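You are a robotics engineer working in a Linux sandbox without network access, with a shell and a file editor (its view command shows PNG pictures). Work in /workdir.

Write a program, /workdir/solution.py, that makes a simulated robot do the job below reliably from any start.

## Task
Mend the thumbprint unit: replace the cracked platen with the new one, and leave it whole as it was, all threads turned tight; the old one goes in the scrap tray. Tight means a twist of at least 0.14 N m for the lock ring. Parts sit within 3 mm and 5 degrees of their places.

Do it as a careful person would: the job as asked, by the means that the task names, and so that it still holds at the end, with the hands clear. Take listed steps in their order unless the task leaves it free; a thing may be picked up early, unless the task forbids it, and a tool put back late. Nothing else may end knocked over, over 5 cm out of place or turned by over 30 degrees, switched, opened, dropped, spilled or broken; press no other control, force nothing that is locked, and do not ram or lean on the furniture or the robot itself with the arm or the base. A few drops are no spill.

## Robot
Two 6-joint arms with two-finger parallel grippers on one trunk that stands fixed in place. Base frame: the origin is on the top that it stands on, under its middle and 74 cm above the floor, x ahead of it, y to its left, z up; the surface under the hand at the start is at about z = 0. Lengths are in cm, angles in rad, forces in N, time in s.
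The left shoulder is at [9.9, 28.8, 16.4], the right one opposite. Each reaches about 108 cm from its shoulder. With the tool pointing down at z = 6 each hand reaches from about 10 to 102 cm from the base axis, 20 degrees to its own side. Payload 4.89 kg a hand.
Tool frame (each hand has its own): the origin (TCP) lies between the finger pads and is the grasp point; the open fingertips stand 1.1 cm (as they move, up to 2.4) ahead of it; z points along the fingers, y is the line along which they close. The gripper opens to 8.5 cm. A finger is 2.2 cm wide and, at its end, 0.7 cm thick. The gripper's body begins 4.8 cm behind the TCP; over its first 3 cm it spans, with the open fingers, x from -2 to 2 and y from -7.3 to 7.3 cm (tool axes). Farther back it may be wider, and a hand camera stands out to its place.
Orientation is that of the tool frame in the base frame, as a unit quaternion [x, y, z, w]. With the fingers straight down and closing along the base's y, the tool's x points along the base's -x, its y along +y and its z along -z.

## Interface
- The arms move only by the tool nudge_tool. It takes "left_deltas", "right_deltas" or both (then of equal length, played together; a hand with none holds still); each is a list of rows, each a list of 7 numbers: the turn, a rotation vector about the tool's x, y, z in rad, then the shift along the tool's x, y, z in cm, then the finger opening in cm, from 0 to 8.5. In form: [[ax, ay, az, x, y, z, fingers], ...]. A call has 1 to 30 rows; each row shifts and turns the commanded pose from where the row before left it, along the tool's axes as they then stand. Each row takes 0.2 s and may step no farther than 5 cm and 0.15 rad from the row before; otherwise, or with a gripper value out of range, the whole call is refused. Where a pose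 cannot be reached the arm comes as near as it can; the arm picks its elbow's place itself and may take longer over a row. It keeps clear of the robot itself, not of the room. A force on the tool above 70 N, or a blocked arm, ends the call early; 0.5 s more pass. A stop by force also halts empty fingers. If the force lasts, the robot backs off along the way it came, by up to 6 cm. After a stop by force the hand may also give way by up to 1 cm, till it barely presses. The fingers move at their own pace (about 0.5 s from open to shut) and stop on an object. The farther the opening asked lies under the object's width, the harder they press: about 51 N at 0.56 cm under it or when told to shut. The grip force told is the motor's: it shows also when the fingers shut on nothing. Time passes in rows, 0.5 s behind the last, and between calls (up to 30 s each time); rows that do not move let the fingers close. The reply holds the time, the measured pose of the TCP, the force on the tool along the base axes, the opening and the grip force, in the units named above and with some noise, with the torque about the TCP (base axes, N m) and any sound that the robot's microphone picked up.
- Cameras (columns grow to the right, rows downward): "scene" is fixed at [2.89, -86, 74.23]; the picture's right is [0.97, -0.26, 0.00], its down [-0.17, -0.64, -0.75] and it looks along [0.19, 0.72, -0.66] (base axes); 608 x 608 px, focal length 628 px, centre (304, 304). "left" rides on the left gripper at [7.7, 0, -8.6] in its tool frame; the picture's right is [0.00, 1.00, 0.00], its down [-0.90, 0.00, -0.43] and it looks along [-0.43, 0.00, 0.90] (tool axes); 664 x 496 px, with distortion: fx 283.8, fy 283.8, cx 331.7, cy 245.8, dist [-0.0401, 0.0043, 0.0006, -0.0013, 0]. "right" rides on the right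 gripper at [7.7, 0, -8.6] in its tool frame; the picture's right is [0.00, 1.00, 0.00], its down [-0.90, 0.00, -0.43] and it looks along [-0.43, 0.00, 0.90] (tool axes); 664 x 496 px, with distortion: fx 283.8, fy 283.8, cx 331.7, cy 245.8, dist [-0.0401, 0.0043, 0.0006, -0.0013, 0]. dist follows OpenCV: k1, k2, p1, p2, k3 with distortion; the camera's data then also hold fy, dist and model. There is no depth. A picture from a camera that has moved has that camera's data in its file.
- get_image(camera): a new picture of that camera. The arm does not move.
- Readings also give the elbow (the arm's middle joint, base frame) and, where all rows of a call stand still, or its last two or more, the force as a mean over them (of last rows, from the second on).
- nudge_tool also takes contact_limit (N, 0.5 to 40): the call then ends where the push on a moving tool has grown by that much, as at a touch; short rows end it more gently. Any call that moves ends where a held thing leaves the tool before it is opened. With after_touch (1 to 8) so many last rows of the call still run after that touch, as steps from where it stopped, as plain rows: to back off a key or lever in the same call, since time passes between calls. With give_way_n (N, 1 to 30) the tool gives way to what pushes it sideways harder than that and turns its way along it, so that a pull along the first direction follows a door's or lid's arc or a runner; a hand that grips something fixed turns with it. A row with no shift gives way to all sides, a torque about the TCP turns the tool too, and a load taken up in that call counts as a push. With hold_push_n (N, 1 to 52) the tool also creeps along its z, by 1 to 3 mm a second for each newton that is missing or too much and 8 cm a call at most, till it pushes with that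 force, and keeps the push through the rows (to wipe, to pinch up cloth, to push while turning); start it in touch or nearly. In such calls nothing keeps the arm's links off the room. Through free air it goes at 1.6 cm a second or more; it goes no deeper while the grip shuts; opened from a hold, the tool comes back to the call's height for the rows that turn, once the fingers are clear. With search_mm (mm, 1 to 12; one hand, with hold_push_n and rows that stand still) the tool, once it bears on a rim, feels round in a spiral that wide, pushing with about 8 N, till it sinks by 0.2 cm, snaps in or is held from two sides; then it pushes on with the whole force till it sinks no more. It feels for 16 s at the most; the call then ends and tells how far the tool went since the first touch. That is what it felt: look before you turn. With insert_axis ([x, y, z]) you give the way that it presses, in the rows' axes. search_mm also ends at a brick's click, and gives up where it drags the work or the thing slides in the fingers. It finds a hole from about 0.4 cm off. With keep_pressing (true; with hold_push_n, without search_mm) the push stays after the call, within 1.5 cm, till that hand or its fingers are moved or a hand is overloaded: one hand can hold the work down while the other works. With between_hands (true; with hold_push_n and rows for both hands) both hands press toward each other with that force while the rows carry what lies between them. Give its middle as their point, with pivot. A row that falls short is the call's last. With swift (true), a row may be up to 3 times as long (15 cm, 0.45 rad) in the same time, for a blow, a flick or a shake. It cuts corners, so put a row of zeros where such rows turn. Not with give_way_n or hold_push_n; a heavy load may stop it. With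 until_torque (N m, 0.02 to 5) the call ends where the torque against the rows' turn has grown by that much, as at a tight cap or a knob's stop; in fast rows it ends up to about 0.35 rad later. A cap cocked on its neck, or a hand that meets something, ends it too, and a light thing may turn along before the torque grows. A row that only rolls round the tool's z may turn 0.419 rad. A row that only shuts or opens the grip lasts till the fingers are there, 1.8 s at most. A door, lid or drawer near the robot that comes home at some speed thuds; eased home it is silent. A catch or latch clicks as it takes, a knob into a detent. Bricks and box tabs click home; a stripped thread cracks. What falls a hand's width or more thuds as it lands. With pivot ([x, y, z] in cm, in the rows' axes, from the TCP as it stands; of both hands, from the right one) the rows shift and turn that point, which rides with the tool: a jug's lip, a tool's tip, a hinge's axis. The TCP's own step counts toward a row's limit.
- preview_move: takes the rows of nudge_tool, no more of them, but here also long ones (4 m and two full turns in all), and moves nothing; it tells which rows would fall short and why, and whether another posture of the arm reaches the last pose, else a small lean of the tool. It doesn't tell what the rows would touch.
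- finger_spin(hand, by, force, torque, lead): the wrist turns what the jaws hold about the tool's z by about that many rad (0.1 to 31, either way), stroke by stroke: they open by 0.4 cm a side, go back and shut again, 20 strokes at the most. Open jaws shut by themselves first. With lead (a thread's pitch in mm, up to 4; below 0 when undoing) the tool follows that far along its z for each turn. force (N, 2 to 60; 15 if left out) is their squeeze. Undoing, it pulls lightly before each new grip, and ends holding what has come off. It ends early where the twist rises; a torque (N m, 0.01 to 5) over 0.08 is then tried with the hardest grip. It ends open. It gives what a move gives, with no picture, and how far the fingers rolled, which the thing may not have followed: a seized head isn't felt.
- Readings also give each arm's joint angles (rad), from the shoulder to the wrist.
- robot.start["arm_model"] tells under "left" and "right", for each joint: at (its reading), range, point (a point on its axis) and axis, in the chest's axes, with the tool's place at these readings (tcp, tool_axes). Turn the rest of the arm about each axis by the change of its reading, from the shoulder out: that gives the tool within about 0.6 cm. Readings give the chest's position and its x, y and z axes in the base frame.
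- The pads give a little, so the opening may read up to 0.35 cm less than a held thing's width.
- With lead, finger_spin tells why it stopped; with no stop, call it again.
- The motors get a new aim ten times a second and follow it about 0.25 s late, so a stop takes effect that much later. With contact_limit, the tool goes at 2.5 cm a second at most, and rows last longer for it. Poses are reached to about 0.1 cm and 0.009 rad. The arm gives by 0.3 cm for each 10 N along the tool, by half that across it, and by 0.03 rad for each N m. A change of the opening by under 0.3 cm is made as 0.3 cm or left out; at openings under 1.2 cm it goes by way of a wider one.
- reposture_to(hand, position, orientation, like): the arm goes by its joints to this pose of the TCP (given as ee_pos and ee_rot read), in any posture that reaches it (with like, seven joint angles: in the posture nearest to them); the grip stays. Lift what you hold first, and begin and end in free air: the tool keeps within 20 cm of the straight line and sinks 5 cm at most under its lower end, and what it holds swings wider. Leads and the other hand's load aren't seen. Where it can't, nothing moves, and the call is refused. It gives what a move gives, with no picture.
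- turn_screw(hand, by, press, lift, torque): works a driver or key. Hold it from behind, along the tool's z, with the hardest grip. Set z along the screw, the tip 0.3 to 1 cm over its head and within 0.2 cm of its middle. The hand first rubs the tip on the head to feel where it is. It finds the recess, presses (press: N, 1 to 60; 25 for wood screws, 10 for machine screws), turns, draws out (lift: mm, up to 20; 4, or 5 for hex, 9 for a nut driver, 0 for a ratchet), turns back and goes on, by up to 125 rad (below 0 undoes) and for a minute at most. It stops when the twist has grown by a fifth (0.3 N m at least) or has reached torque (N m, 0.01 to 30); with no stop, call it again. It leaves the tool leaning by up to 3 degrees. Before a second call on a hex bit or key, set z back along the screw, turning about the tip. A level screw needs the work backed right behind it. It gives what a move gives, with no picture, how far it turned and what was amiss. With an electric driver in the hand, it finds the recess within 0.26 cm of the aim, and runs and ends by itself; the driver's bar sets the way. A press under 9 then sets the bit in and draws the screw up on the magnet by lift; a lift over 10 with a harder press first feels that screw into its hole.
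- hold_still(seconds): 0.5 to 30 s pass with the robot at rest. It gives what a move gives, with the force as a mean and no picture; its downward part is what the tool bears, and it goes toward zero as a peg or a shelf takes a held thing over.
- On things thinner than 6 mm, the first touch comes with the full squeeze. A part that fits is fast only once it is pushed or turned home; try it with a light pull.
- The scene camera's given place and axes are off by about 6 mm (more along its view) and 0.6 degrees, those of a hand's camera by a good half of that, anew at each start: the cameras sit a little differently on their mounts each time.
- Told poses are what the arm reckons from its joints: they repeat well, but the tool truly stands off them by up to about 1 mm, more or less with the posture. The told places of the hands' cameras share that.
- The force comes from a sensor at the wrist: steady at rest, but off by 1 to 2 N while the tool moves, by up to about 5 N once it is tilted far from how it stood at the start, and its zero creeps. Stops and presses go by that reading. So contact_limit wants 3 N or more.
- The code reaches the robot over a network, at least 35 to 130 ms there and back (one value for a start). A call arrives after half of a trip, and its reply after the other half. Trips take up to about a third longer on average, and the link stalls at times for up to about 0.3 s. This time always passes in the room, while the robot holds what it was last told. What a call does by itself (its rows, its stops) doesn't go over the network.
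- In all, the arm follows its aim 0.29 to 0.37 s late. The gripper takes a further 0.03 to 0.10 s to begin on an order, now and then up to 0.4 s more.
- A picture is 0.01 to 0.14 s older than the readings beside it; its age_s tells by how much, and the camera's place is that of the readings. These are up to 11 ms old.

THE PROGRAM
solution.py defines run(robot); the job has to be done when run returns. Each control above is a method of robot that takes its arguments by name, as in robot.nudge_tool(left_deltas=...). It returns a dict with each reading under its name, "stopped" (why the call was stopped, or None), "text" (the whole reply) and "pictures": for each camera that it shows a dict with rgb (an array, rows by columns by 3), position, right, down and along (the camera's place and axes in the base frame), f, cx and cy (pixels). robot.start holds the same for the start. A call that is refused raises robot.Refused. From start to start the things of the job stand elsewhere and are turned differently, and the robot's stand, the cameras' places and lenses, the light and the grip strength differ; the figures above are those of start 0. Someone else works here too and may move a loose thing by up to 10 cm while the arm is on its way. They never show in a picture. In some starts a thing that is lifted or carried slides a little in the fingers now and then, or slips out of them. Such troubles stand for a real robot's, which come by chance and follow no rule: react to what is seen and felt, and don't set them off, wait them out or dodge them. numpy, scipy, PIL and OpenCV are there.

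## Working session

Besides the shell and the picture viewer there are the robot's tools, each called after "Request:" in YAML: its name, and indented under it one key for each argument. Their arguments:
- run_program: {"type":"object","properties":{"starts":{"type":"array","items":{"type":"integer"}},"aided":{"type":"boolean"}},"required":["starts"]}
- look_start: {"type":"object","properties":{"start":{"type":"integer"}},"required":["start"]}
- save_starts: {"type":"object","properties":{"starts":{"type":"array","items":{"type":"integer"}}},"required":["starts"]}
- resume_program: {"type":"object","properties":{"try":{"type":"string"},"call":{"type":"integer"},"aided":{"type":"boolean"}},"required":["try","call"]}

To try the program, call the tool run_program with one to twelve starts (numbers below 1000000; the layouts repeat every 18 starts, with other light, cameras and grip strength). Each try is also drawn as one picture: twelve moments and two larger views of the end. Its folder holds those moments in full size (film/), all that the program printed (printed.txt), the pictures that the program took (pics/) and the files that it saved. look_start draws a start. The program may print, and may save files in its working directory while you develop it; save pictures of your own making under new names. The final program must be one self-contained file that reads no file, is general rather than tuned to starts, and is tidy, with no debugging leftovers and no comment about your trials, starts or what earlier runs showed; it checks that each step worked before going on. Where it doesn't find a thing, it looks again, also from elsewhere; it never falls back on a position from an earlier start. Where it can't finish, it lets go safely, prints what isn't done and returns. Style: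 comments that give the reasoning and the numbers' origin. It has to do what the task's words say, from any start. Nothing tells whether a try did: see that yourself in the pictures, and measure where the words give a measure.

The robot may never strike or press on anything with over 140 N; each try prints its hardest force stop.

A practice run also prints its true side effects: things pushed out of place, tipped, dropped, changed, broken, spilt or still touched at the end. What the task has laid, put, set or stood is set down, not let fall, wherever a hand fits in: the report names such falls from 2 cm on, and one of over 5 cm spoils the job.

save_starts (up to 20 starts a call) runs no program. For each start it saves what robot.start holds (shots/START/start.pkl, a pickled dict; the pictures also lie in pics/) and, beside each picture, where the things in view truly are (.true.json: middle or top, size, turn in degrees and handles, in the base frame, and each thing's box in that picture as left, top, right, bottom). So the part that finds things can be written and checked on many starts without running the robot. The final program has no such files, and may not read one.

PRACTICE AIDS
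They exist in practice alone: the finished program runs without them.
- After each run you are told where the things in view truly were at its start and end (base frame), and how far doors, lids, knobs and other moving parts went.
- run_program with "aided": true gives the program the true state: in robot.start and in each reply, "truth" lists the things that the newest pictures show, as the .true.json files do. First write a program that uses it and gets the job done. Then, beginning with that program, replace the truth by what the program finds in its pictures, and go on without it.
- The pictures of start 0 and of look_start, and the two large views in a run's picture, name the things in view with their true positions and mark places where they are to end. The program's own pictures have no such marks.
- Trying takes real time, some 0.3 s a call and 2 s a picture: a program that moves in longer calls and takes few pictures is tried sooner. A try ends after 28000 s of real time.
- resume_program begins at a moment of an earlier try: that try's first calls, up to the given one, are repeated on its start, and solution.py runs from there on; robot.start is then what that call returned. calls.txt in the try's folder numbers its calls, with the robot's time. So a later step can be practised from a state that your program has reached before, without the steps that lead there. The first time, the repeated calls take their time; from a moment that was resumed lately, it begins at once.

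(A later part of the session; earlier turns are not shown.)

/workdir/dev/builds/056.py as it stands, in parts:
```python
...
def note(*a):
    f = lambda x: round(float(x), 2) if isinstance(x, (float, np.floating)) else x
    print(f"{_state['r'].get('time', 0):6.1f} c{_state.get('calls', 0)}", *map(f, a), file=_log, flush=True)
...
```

View /tmp/o.png

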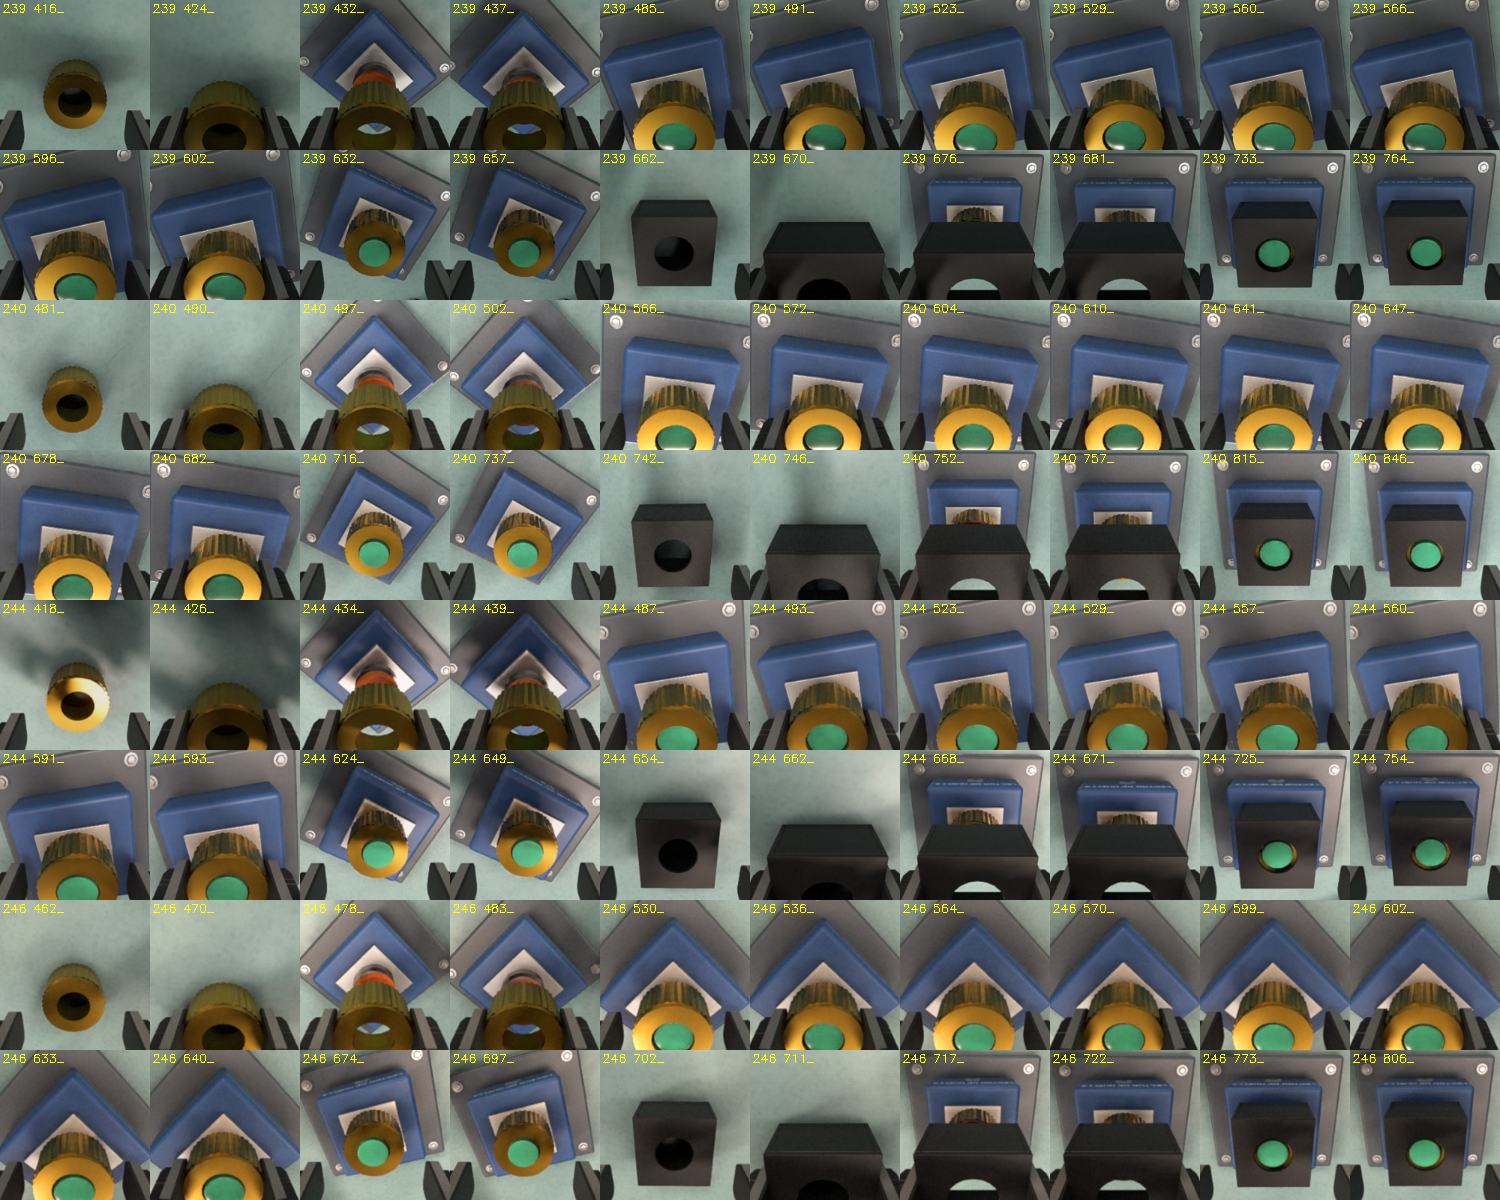

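Request:
run_program:
  starts: [249,250,251,252,253,254,255,256,257,258,259,260]

```text
start 249: the program ran to its end; ended at 863 s after 731 calls; force stops 0; side effects: none; picture: runs/058_start249/film.png
truly, at the start (base frame, cm): thumbprint unit middle [22.5, 0.4, 3.2], turned -10.0 degrees; finger guide middle [22.5, 0.4, 6.9], turned -10.0 degrees; cracked platen middle [22.5, 0.4, 7.1], turned -10.0 degrees; scrap tray top [32.0, 24.0, 0.4], turned -90.0 degrees; leaflet middle [49.4, -32.2, 13.3], turned -104.0 degrees; scrap tray middle [32.0, 24.0, 1.4], turned -90.0 degrees
truly, at the end (base frame, cm): thumbprint unit middle [22.4, 0.3, 3.2], turned -10.0 degrees; platen seal middle [22.4, 0.3, 7.7], turned -122.0 degrees; lock ring middle [22.4, 0.3, 7.0], turned 73.0 degrees; finger guide middle [22.4, 0.3, 6.9], turned -10.0 degrees; cracked platen middle [32.5, 24.5, 1.8], turned -100.0 degrees; scrap tray top [32.0, 24.0, 0.4], turned -90.0 degrees; leaflet middle [49.4, -32.2, 13.3], turned -104.0 degrees; scrap tray middle [32.0, 24.0, 1.4], turned -90.0 degrees
The unit is mended.

start 250: the program ran to its end; ended at 916 s after 762 calls; force stops 0; side effects: none; picture: runs/058_start250/film.png
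truly, at the start (base frame, cm): thumbprint unit middle [31.8, -10.6, 3.2], turned -6.0 degrees; platen middle [13.0, -10.9, 1.6], turned 151.0 degrees; lock ring middle [31.8, -10.6, 7.0], turned -6.0 degrees; finger guide middle [31.8, -10.6, 6.9], turned -6.0 degrees; cracked platen middle [31.8, -10.6, 7.1], turned -6.0 degrees; scrap tray top [27.0, 19.0, 0.4], turned -90.0 degrees; leaflet middle [56.3, -41.5, 13.3], turned -92.0 degrees; scrap tray middle [27.0, 19.0, 1.4], turned -90.0 degrees
truly, at the end (base frame, cm): thumbprint unit middle [31.7, -10.6, 3.2], turned -6.0 degrees; platen middle [31.7, -10.6, 7.1], turned 148.0 degrees; platen seal middle [31.7, -10.7, 7.7], turned -96.0 degrees; lock ring middle [31.7, -10.6, 7.0], turned 69.0 degrees; finger guide middle [31.7, -10.6, 6.9], turned -6.0 degrees; cracked platen middle [27.5, 19.5, 1.8], turned -111.0 degrees; scrap tray top [27.0, 19.0, 0.4], turned -90.0 degrees; leaflet middle [56.3, -41.5, 13.3], turned -92.0 degrees; scrap tray middle [27.0, 19.0, 1.4], turned -90.0 degrees
Trouble: the lock ring is not where it was
The unit is mended.

start 251: the program ran to its end; ended at 869 s after 705 calls; force stops 0; side effects: none; picture: runs/058_start251/film.png
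truly, at the start (base frame, cm): thumbprint unit middle [19.3, 3.5, 3.2], turned -115.0 degrees; platen middle [35.9, -18.2, 1.6], turned 66.0 degrees; lock ring middle [19.3, 3.5, 7.0], turned -115.0 degrees; finger guide middle [19.3, 3.5, 6.9], turned -115.0 degrees; cracked platen middle [19.3, 3.5, 7.1], turned -115.0 degrees; scrap tray top [32.0, 24.0, 0.4], turned -90.0 degrees; leaflet middle [55.3, -37.3, 13.3], turned -96.0 degrees
truly, at the end (base frame, cm): thumbprint unit middle [19.1, 3.3, 3.2], turned -116.0 degrees; platen middle [19.1, 3.3, 7.1], turned 53.0 degrees; platen seal middle [19.1, 3.3, 7.7], turned 160.0 degrees; lock ring middle [19.1, 3.3, 7.0], turned -41.0 degrees; finger guide middle [19.1, 3.3, 6.9], turned -116.0 degrees; cracked platen middle [32.2, 24.1, 1.8], turned -99.0 degrees; scrap tray top [32.0, 24.0, 0.4], turned -90.0 degrees; leaflet middle [55.3, -37.3, 13.3], turned -96.0 degrees; scrap tray middle [32.0, 24.0, 1.4], turned -90.0 degrees
The unit is mended.

start 252: the program ran to its end; ended at 950 s after 784 calls; force stops 0; side effects: none; picture: runs/058_start252/film.png
truly, at the start (base frame, cm): thumbprint unit middle [15.6, 0.4, 3.2], turned -126.0 degrees; platen middle [24.9, -15.1, 1.6], turned -26.0 degrees; finger guide middle [15.6, 0.4, 6.9], turned -126.0 degrees; cracked platen middle [15.6, 0.4, 7.1], turned -126.0 degrees; scrap tray top [22.0, 29.0, 0.4], turned -90.0 degrees; leaflet middle [50.8, -33.1, 13.3], turned -89.0 degrees; scrap tray middle [22.0, 29.0, 1.4], turned -90.0 degrees
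truly, at the end (base frame, cm): thumbprint unit middle [15.5, 0.4, 3.2], turned -126.0 degrees; platen middle [15.5, 0.4, 7.1], turned -37.0 degrees; platen seal middle [15.5, 0.3, 7.7], turned -87.0 degrees; finger guide middle [15.5, 0.4, 6.9], turned -126.0 degrees; cracked platen middle [21.3, 28.0, 1.8], turned 44.0 degrees; scrap tray top [22.0, 29.0, 0.4], turned -90.0 degrees; leaflet middle [50.8, -33.1, 13.3], turned -89.0 degrees; scrap tray middle [22.0, 29.0, 1.4], turned -90.0 degrees
Trouble: the seal with the cracked platen slipped out of the fingers
The unit is mended.

start 253: the program ran to its end; ended at 936 s after 771 calls; force stops 0; side effects: none; picture: runs/058_start253/film.png
truly, at the start (base frame, cm): thumbprint unit middle [24.0, -4.5, 3.2], turned -31.0 degrees; platen middle [35.2, -17.4, 1.6], turned -25.0 degrees; finger guide middle [24.0, -4.5, 6.9], turned -31.0 degrees; cracked platen middle [24.0, -4.5, 7.1], turned -31.0 degrees; leaflet middle [49.1, -36.3, 13.3], turned -89.0 degrees; scrap tray middle [27.0, 19.0, 1.4], turned -90.0 degrees
truly, at the end (base frame, cm): thumbprint unit middle [23.8, -4.6, 3.2], turned -31.0 degrees; platen middle [23.8, -4.6, 7.1], turned -27.0 degrees; platen seal middle [23.8, -4.6, 7.7], turned -135.0 degrees; finger guide middle [23.8, -4.6, 6.9], turned -31.0 degrees; cracked platen middle [27.1, 18.8, 1.8], turned -113.0 degrees; scrap tray top [27.0, 19.0, 0.4], turned -90.0 degrees; leaflet middle [49.1, -36.3, 13.3], turned -89.0 degrees; scrap tray middle [27.0, 19.0, 1.4], turned -90.0 degrees
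Trouble: the lock ring is not where it was
The unit is mended.

start 254: the program ran to its end; ended at 845 s after 685 calls; force stops 0; side effects: none; picture: runs/058_start254/film.png
truly, at the start (base frame, cm): thumbprint unit middle [22.3, -5.1, 3.2], turned -98.0 degrees; platen middle [35.9, -18.4, 1.6], turned -102.0 degrees; finger guide middle [22.3, -5.1, 6.9], turned -98.0 degrees; cracked platen middle [22.3, -5.1, 7.1], turned -98.0 degrees; scrap tray top [17.0, 19.0, 0.4], turned -90.0 degrees; leaflet middle [42.6, -44.8, 13.3], turned -99.0 degrees
truly, at the end (base frame, cm): thumbprint unit middle [22.2, -5.3, 3.2], turned -98.0 degrees; platen middle [22.1, -5.3, 7.1], turned -114.0 degrees; lock ring middle [22.2, -5.3, 7.0], turned -44.0 degrees; finger guide middle [22.2, -5.3, 6.9], turned -98.0 degrees; cracked platen middle [16.5, 18.9, 1.8], turned -10.0 degrees; scrap tray top [17.0, 19.0, 0.4], turned -90.0 degrees; leaflet middle [42.6, -44.8, 13.3], turned -99.0 degrees
The unit is mended.

start 255: the program ran to its end; ended at 879 s after 723 calls; force stops 0; side effects: none; picture: runs/058_start255/film.png
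truly, at the start (base frame, cm): thumbprint unit middle [25.0, -8.9, 3.2], turned -135.0 degrees; platen middle [26.5, -26.2, 1.6], turned -70.0 degrees; finger guide middle [25.0, -8.9, 6.9], turned -135.0 degrees; cracked platen middle [25.0, -8.9, 7.1], turned -135.0 degrees; leaflet middle [50.3, -31.5, 13.3], turned -78.0 degrees
truly, at the end (base frame, cm): thumbprint unit middle [24.9, -9.0, 3.2], turned -135.0 degrees; platen middle [24.9, -8.9, 7.1], turned -56.0 degrees; platen seal middle [24.9, -9.0, 7.7], turned 135.0 degrees; lock ring middle [24.9, -9.0, 7.0], turned -57.0 degrees; finger guide middle [24.9, -9.0, 6.9], turned -135.0 degrees; cracked platen middle [27.4, 18.7, 1.8], turned -112.0 degrees; scrap tray top [27.0, 19.0, 0.4], turned -90.0 degrees; leaflet middle [50.3, -31.5, 13.3], turned -78.0 degrees; scrap tray middle [27.0, 19.0, 1.4], turned -90.0 degrees
The unit is mended.

start 256: the program ran to its end; ended at 885 s after 753 calls; force stops 0; side effects: none; picture: runs/058_start256/film.png
truly, at the start (base frame, cm): thumbprint unit middle [24.0, 1.8, 3.2], turned -72.0 degrees; platen middle [11.7, -16.5, 1.6], turned -145.0 degrees; lock ring middle [24.0, 1.8, 7.0], turned -72.0 degrees; finger guide middle [24.0, 1.8, 6.9], turned -72.0 degrees; cracked platen middle [24.0, 1.8, 7.1], turned -72.0 degrees; scrap tray top [27.0, 24.0, 0.4], turned -90.0 degrees; leaflet middle [53.1, -32.1, 13.3], turned -94.0 degrees; scrap tray middle [27.0, 24.0, 1.4], turned -90.0 degrees
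truly, at the end (base frame, cm): thumbprint unit middle [24.0, 1.7, 3.2], turned -73.0 degrees; platen middle [23.9, 1.7, 7.1], turned -144.0 degrees; platen seal middle [23.9, 1.7, 7.7], turned 175.0 degrees; lock ring middle [24.0, 1.7, 7.0], turned -27.0 degrees; finger guide middle [24.0, 1.7, 6.9], turned -73.0 degrees; cracked platen middle [27.0, 23.7, 1.8], turned -80.0 degrees; scrap tray top [27.0, 24.0, 0.4], turned -90.0 degrees; leaflet middle [53.1, -32.1, 13.3], turned -94.0 degrees; scrap tray middle [27.0, 24.0, 1.4], turned -90.0 degrees
The unit is mended.

start 257: the program ran to its end; ended at 860 s after 734 calls; force stops 0; side effects: none; picture: runs/058_start257/film.png
truly, at the start (base frame, cm): thumbprint unit middle [21.6, 2.3, 3.2], turned -150.0 degrees; platen middle [21.1, -15.6, 1.6], turned 133.0 degrees; finger guide middle [21.6, 2.3, 6.9], turned -150.0 degrees; cracked platen middle [21.6, 2.3, 7.1], turned -150.0 degrees; scrap tray top [32.0, 24.0, 0.4], turned -90.0 degrees; leaflet middle [56.0, -33.8, 13.3], turned -102.0 degrees; scrap tray middle [32.0, 24.0, 1.4], turned -90.0 degrees
truly, at the end (base frame, cm): thumbprint unit middle [21.6, 2.3, 3.2], turned -150.0 degrees; platen middle [21.6, 2.3, 7.1], turned 110.0 degrees; lock ring middle [21.6, 2.3, 7.0], turned -118.0 degrees; finger guide middle [21.6, 2.3, 6.9], turned -150.0 degrees; cracked platen middle [31.9, 24.0, 1.8], turned -100.0 degrees; scrap tray top [32.0, 24.0, 0.4], turned -90.0 degrees; leaflet middle [56.0, -33.8, 13.3], turned -102.0 degrees; scrap tray middle [32.0, 24.0, 1.4], turned -90.0 degrees
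The unit is mended.

start 258: the program ran to its end; ended at 1078 s after 848 calls; force stops 0; side effects: none; picture: runs/058_start258/film.png
truly, at the start (base frame, cm): thumbprint unit middle [28.9, -5.0, 3.2], turned -95.0 degrees; platen middle [13.8, -11.8, 1.6], turned 175.0 degrees; finger guide middle [28.9, -5.0, 6.9], turned -95.0 degrees; cracked platen middle [28.9, -5.0, 7.1], turned -95.0 degrees; scrap tray top [22.0, 14.0, 0.4], turned -90.0 degrees; leaflet middle [44.9, -45.7, 13.3], turned -101.0 degrees
truly, at the end (base frame, cm): thumbprint unit middle [28.7, -5.1, 3.2], turned -96.0 degrees; platen middle [28.7, -5.1, 7.1], turned 173.0 degrees; platen seal middle [28.6, -5.1, 7.7], turned 174.0 degrees; lock ring middle [28.7, -5.1, 7.0], turned -4.0 degrees; finger guide middle [28.7, -5.1, 6.9], turned -96.0 degrees; cracked platen middle [21.8, 13.9, 1.8], turned -126.0 degrees; scrap tray top [22.0, 14.0, 0.4], turned -90.0 degrees; leaflet middle [44.9, -45.7, 13.3], turned -101.0 degrees
Trouble: the lock ring is not where it was
Trouble: the lock ring slipped out of the fingers
The unit is mended.

start 259: the program ran to its end; ended at 851 s after 680 calls; force stops 0; side effects: none; picture: runs/058_start259/film.png
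truly, at the start (base frame, cm): thumbprint unit middle [9.9, -14.6, 3.2], turned -48.0 degrees; platen middle [28.2, -4.9, 1.6], turned -170.0 degrees; lock ring middle [9.9, -14.6, 7.0], turned -48.0 degrees; finger guide middle [9.9, -14.6, 6.9], turned -48.0 degrees; cracked platen middle [9.9, -14.6, 7.1], turned -48.0 degrees; scrap tray top [22.0, 14.0, 0.4], turned -90.0 degrees; leaflet middle [39.2, -36.5, 13.3], turned -106.0 degrees; scrap tray middle [22.0, 14.0, 1.4], turned -90.0 degrees
truly, at the end (base frame, cm): thumbprint unit middle [9.9, -14.7, 3.2], turned -48.0 degrees; platen middle [9.9, -14.7, 7.1], turned 168.0 degrees; platen seal middle [9.9, -14.7, 7.7], turned -170.0 degrees; lock ring middle [9.9, -14.7, 7.0], turned 53.0 degrees; finger guide middle [9.9, -14.7, 6.9], turned -48.0 degrees; cracked platen middle [22.5, 14.2, 1.8], turned -125.0 degrees; scrap tray top [22.0, 14.0, 0.4], turned -90.0 degrees; leaflet middle [39.2, -36.5, 13.3], turned -106.0 degrees
The unit is mended.

start 260: the program ran to its end; ended at 920 s after 751 calls; force stops 0; side effects: none; picture: runs/058_start260/film.png
truly, at the start (base frame, cm): thumbprint unit middle [17.4, -5.8, 3.2], turned -73.0 degrees; platen middle [32.5, -3.1, 1.6], turned -110.0 degrees; finger guide middle [17.4, -5.8, 6.9], turned -73.0 degrees; leaflet middle [41.8, -35.8, 13.3], turned -85.0 degrees; scrap tray middle [27.0, 19.0, 1.4], turned -90.0 degrees
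truly, at the end (base frame, cm): thumbprint unit middle [17.3, -6.0, 3.2], turned -73.0 degrees; platen middle [17.4, -6.0, 7.1], turned -112.0 degrees; platen seal middle [17.3, -6.0, 7.7], turned -161.0 degrees; lock ring middle [17.3, -6.0, 7.0], turned -17.0 degrees; finger guide middle [17.3, -6.0, 6.9], turned -73.0 degrees; cracked platen middle [27.0, 19.0, 1.8], turned -112.0 degrees; scrap tray top [27.0, 19.0, 0.4], turned -90.0 degrees; leaflet middle [41.8, -35.8, 13.3], turned -85.0 degrees; scrap tray middle [27.0, 19.0, 1.4], turned -90.0 degrees
Trouble: the seal with the cracked platen slipped out of the fingers
The unit is mended.
```

```bash
cd /workdir; cmp solution.py dev/final_057.py && cmp solution.py runs/058_start260/solution.py && cmp solution.py runs/057_start237/solution.py && echo "same file"; cat > /tmp/m.py <<'E'
import glob,cv2,numpy as np
rows=[]
for s in (249,252,253,254,257):
    ps=sorted(glob.glob(f'/workdir/runs/058_start{s}/pics/*.png'))
    t=[]
    for p in ps[-20:]:
        im=cv2.resize(cv2.imread(p)[130:330,232:432].copy(),(140,140)); cv2.putText(im,f'{s} '+p.split('/')[-1][:4],(2,12),0,0.4,(0,255,255),1); t.append(im)
    rows+= [np.hstack(t[:10]),np.hstack(t[10:])]
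cv2.imwrite('/tmp/o.png',np.vstack(rows))
E
python3 /tmp/m.py; grep -H Trouble runs/05[78]_start*/printed.txt | sed 's/runs\///; s/\/printed.txt//'; grep -L "The unit is mended" runs/05[78]_start*/printed.txt; grep -n "^import\|^from" solution.py; grep -c "note(\|truth\|pickle" solution.py
```

```text
same file
057_start237:Trouble: the seal slipped out of the fingers
057_start240:Trouble: the lock ring is not where it was
057_start242:Trouble: the new platen is not where it was
057_start246:Trouble: the seal is not where it was
058_start250:Trouble: the lock ring is not where it was
058_start252:Trouble: the seal with the cracked platen slipped out of the fingers
058_start253:Trouble: the lock ring is not where it was
058_start258:Trouble: the lock ring is not where it was
058_start258:Trouble: the lock ring slipped out of the fingers
058_start260:Trouble: the seal with the cracked platen slipped out of the fingers
14:from collections import namedtuple
15:from contextlib import suppress
16:from functools import partial
17:from itertools import combinations, islice, product
19:import cv2
20:import numpy as np
21:from scipy.spatial.transform import Rotation
0
```

View /tmp/o.png

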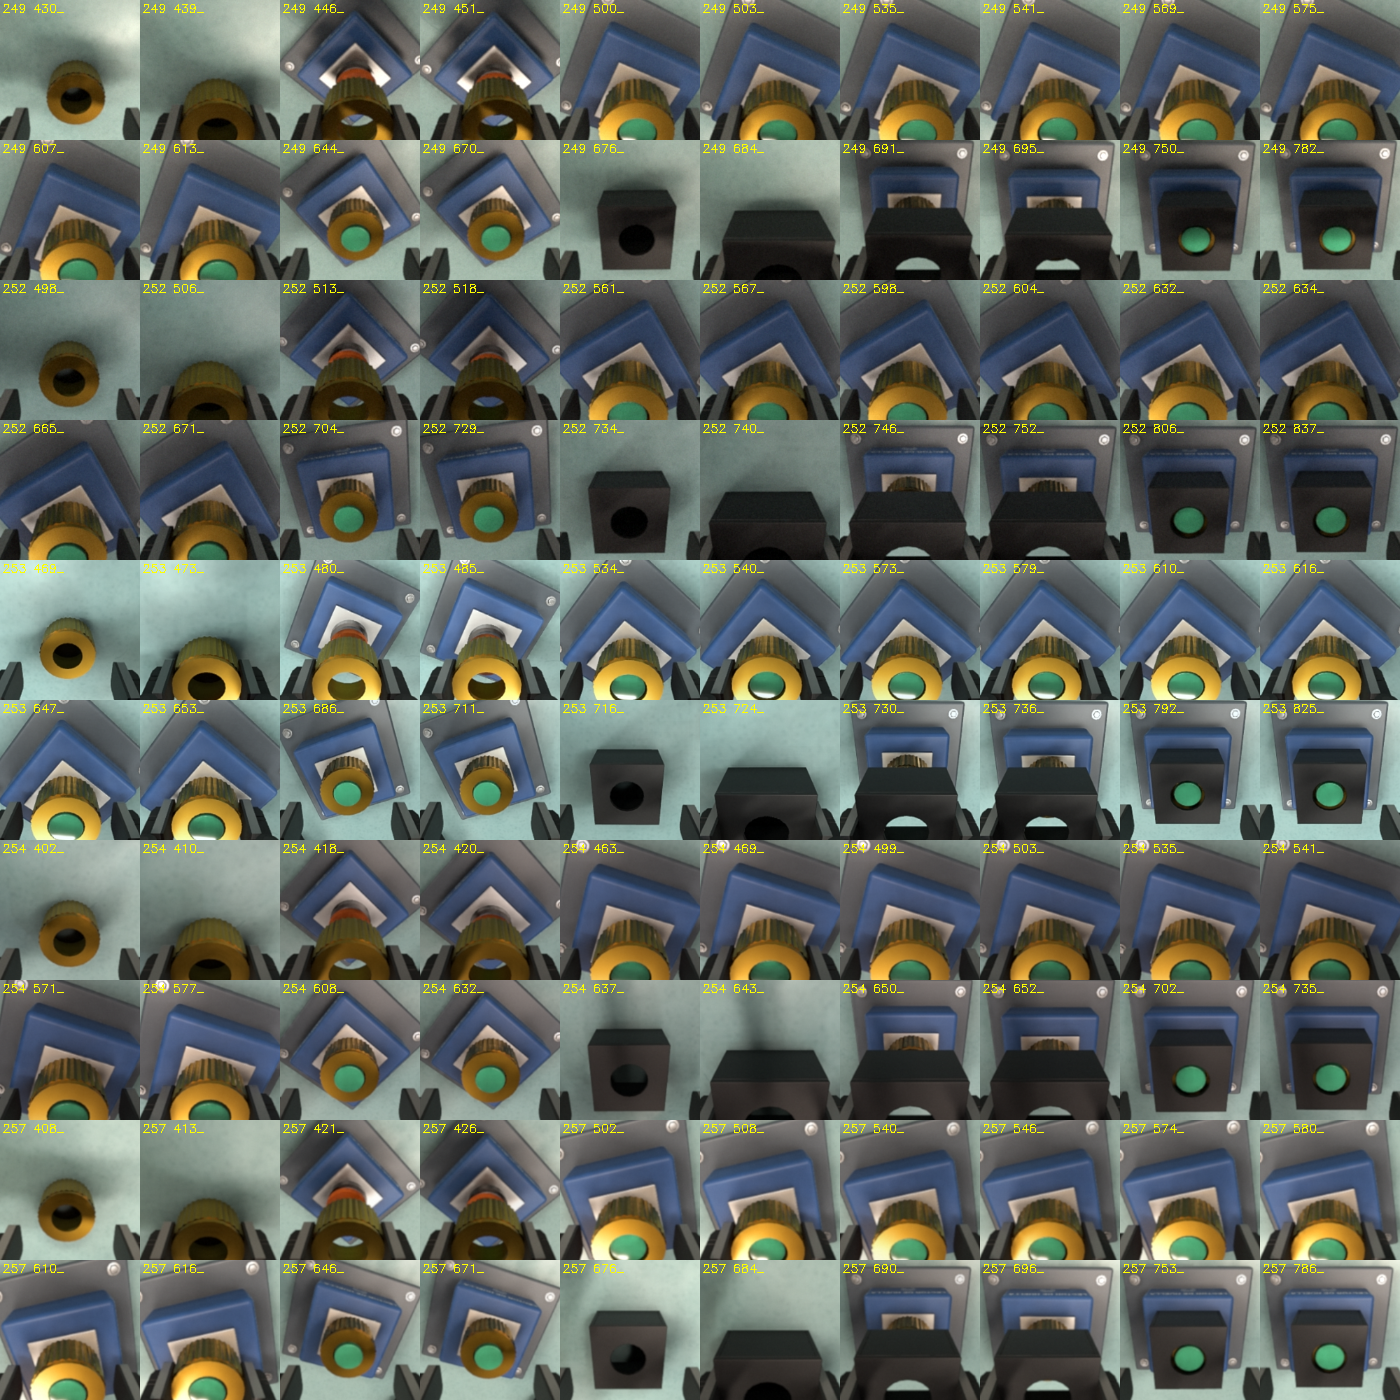

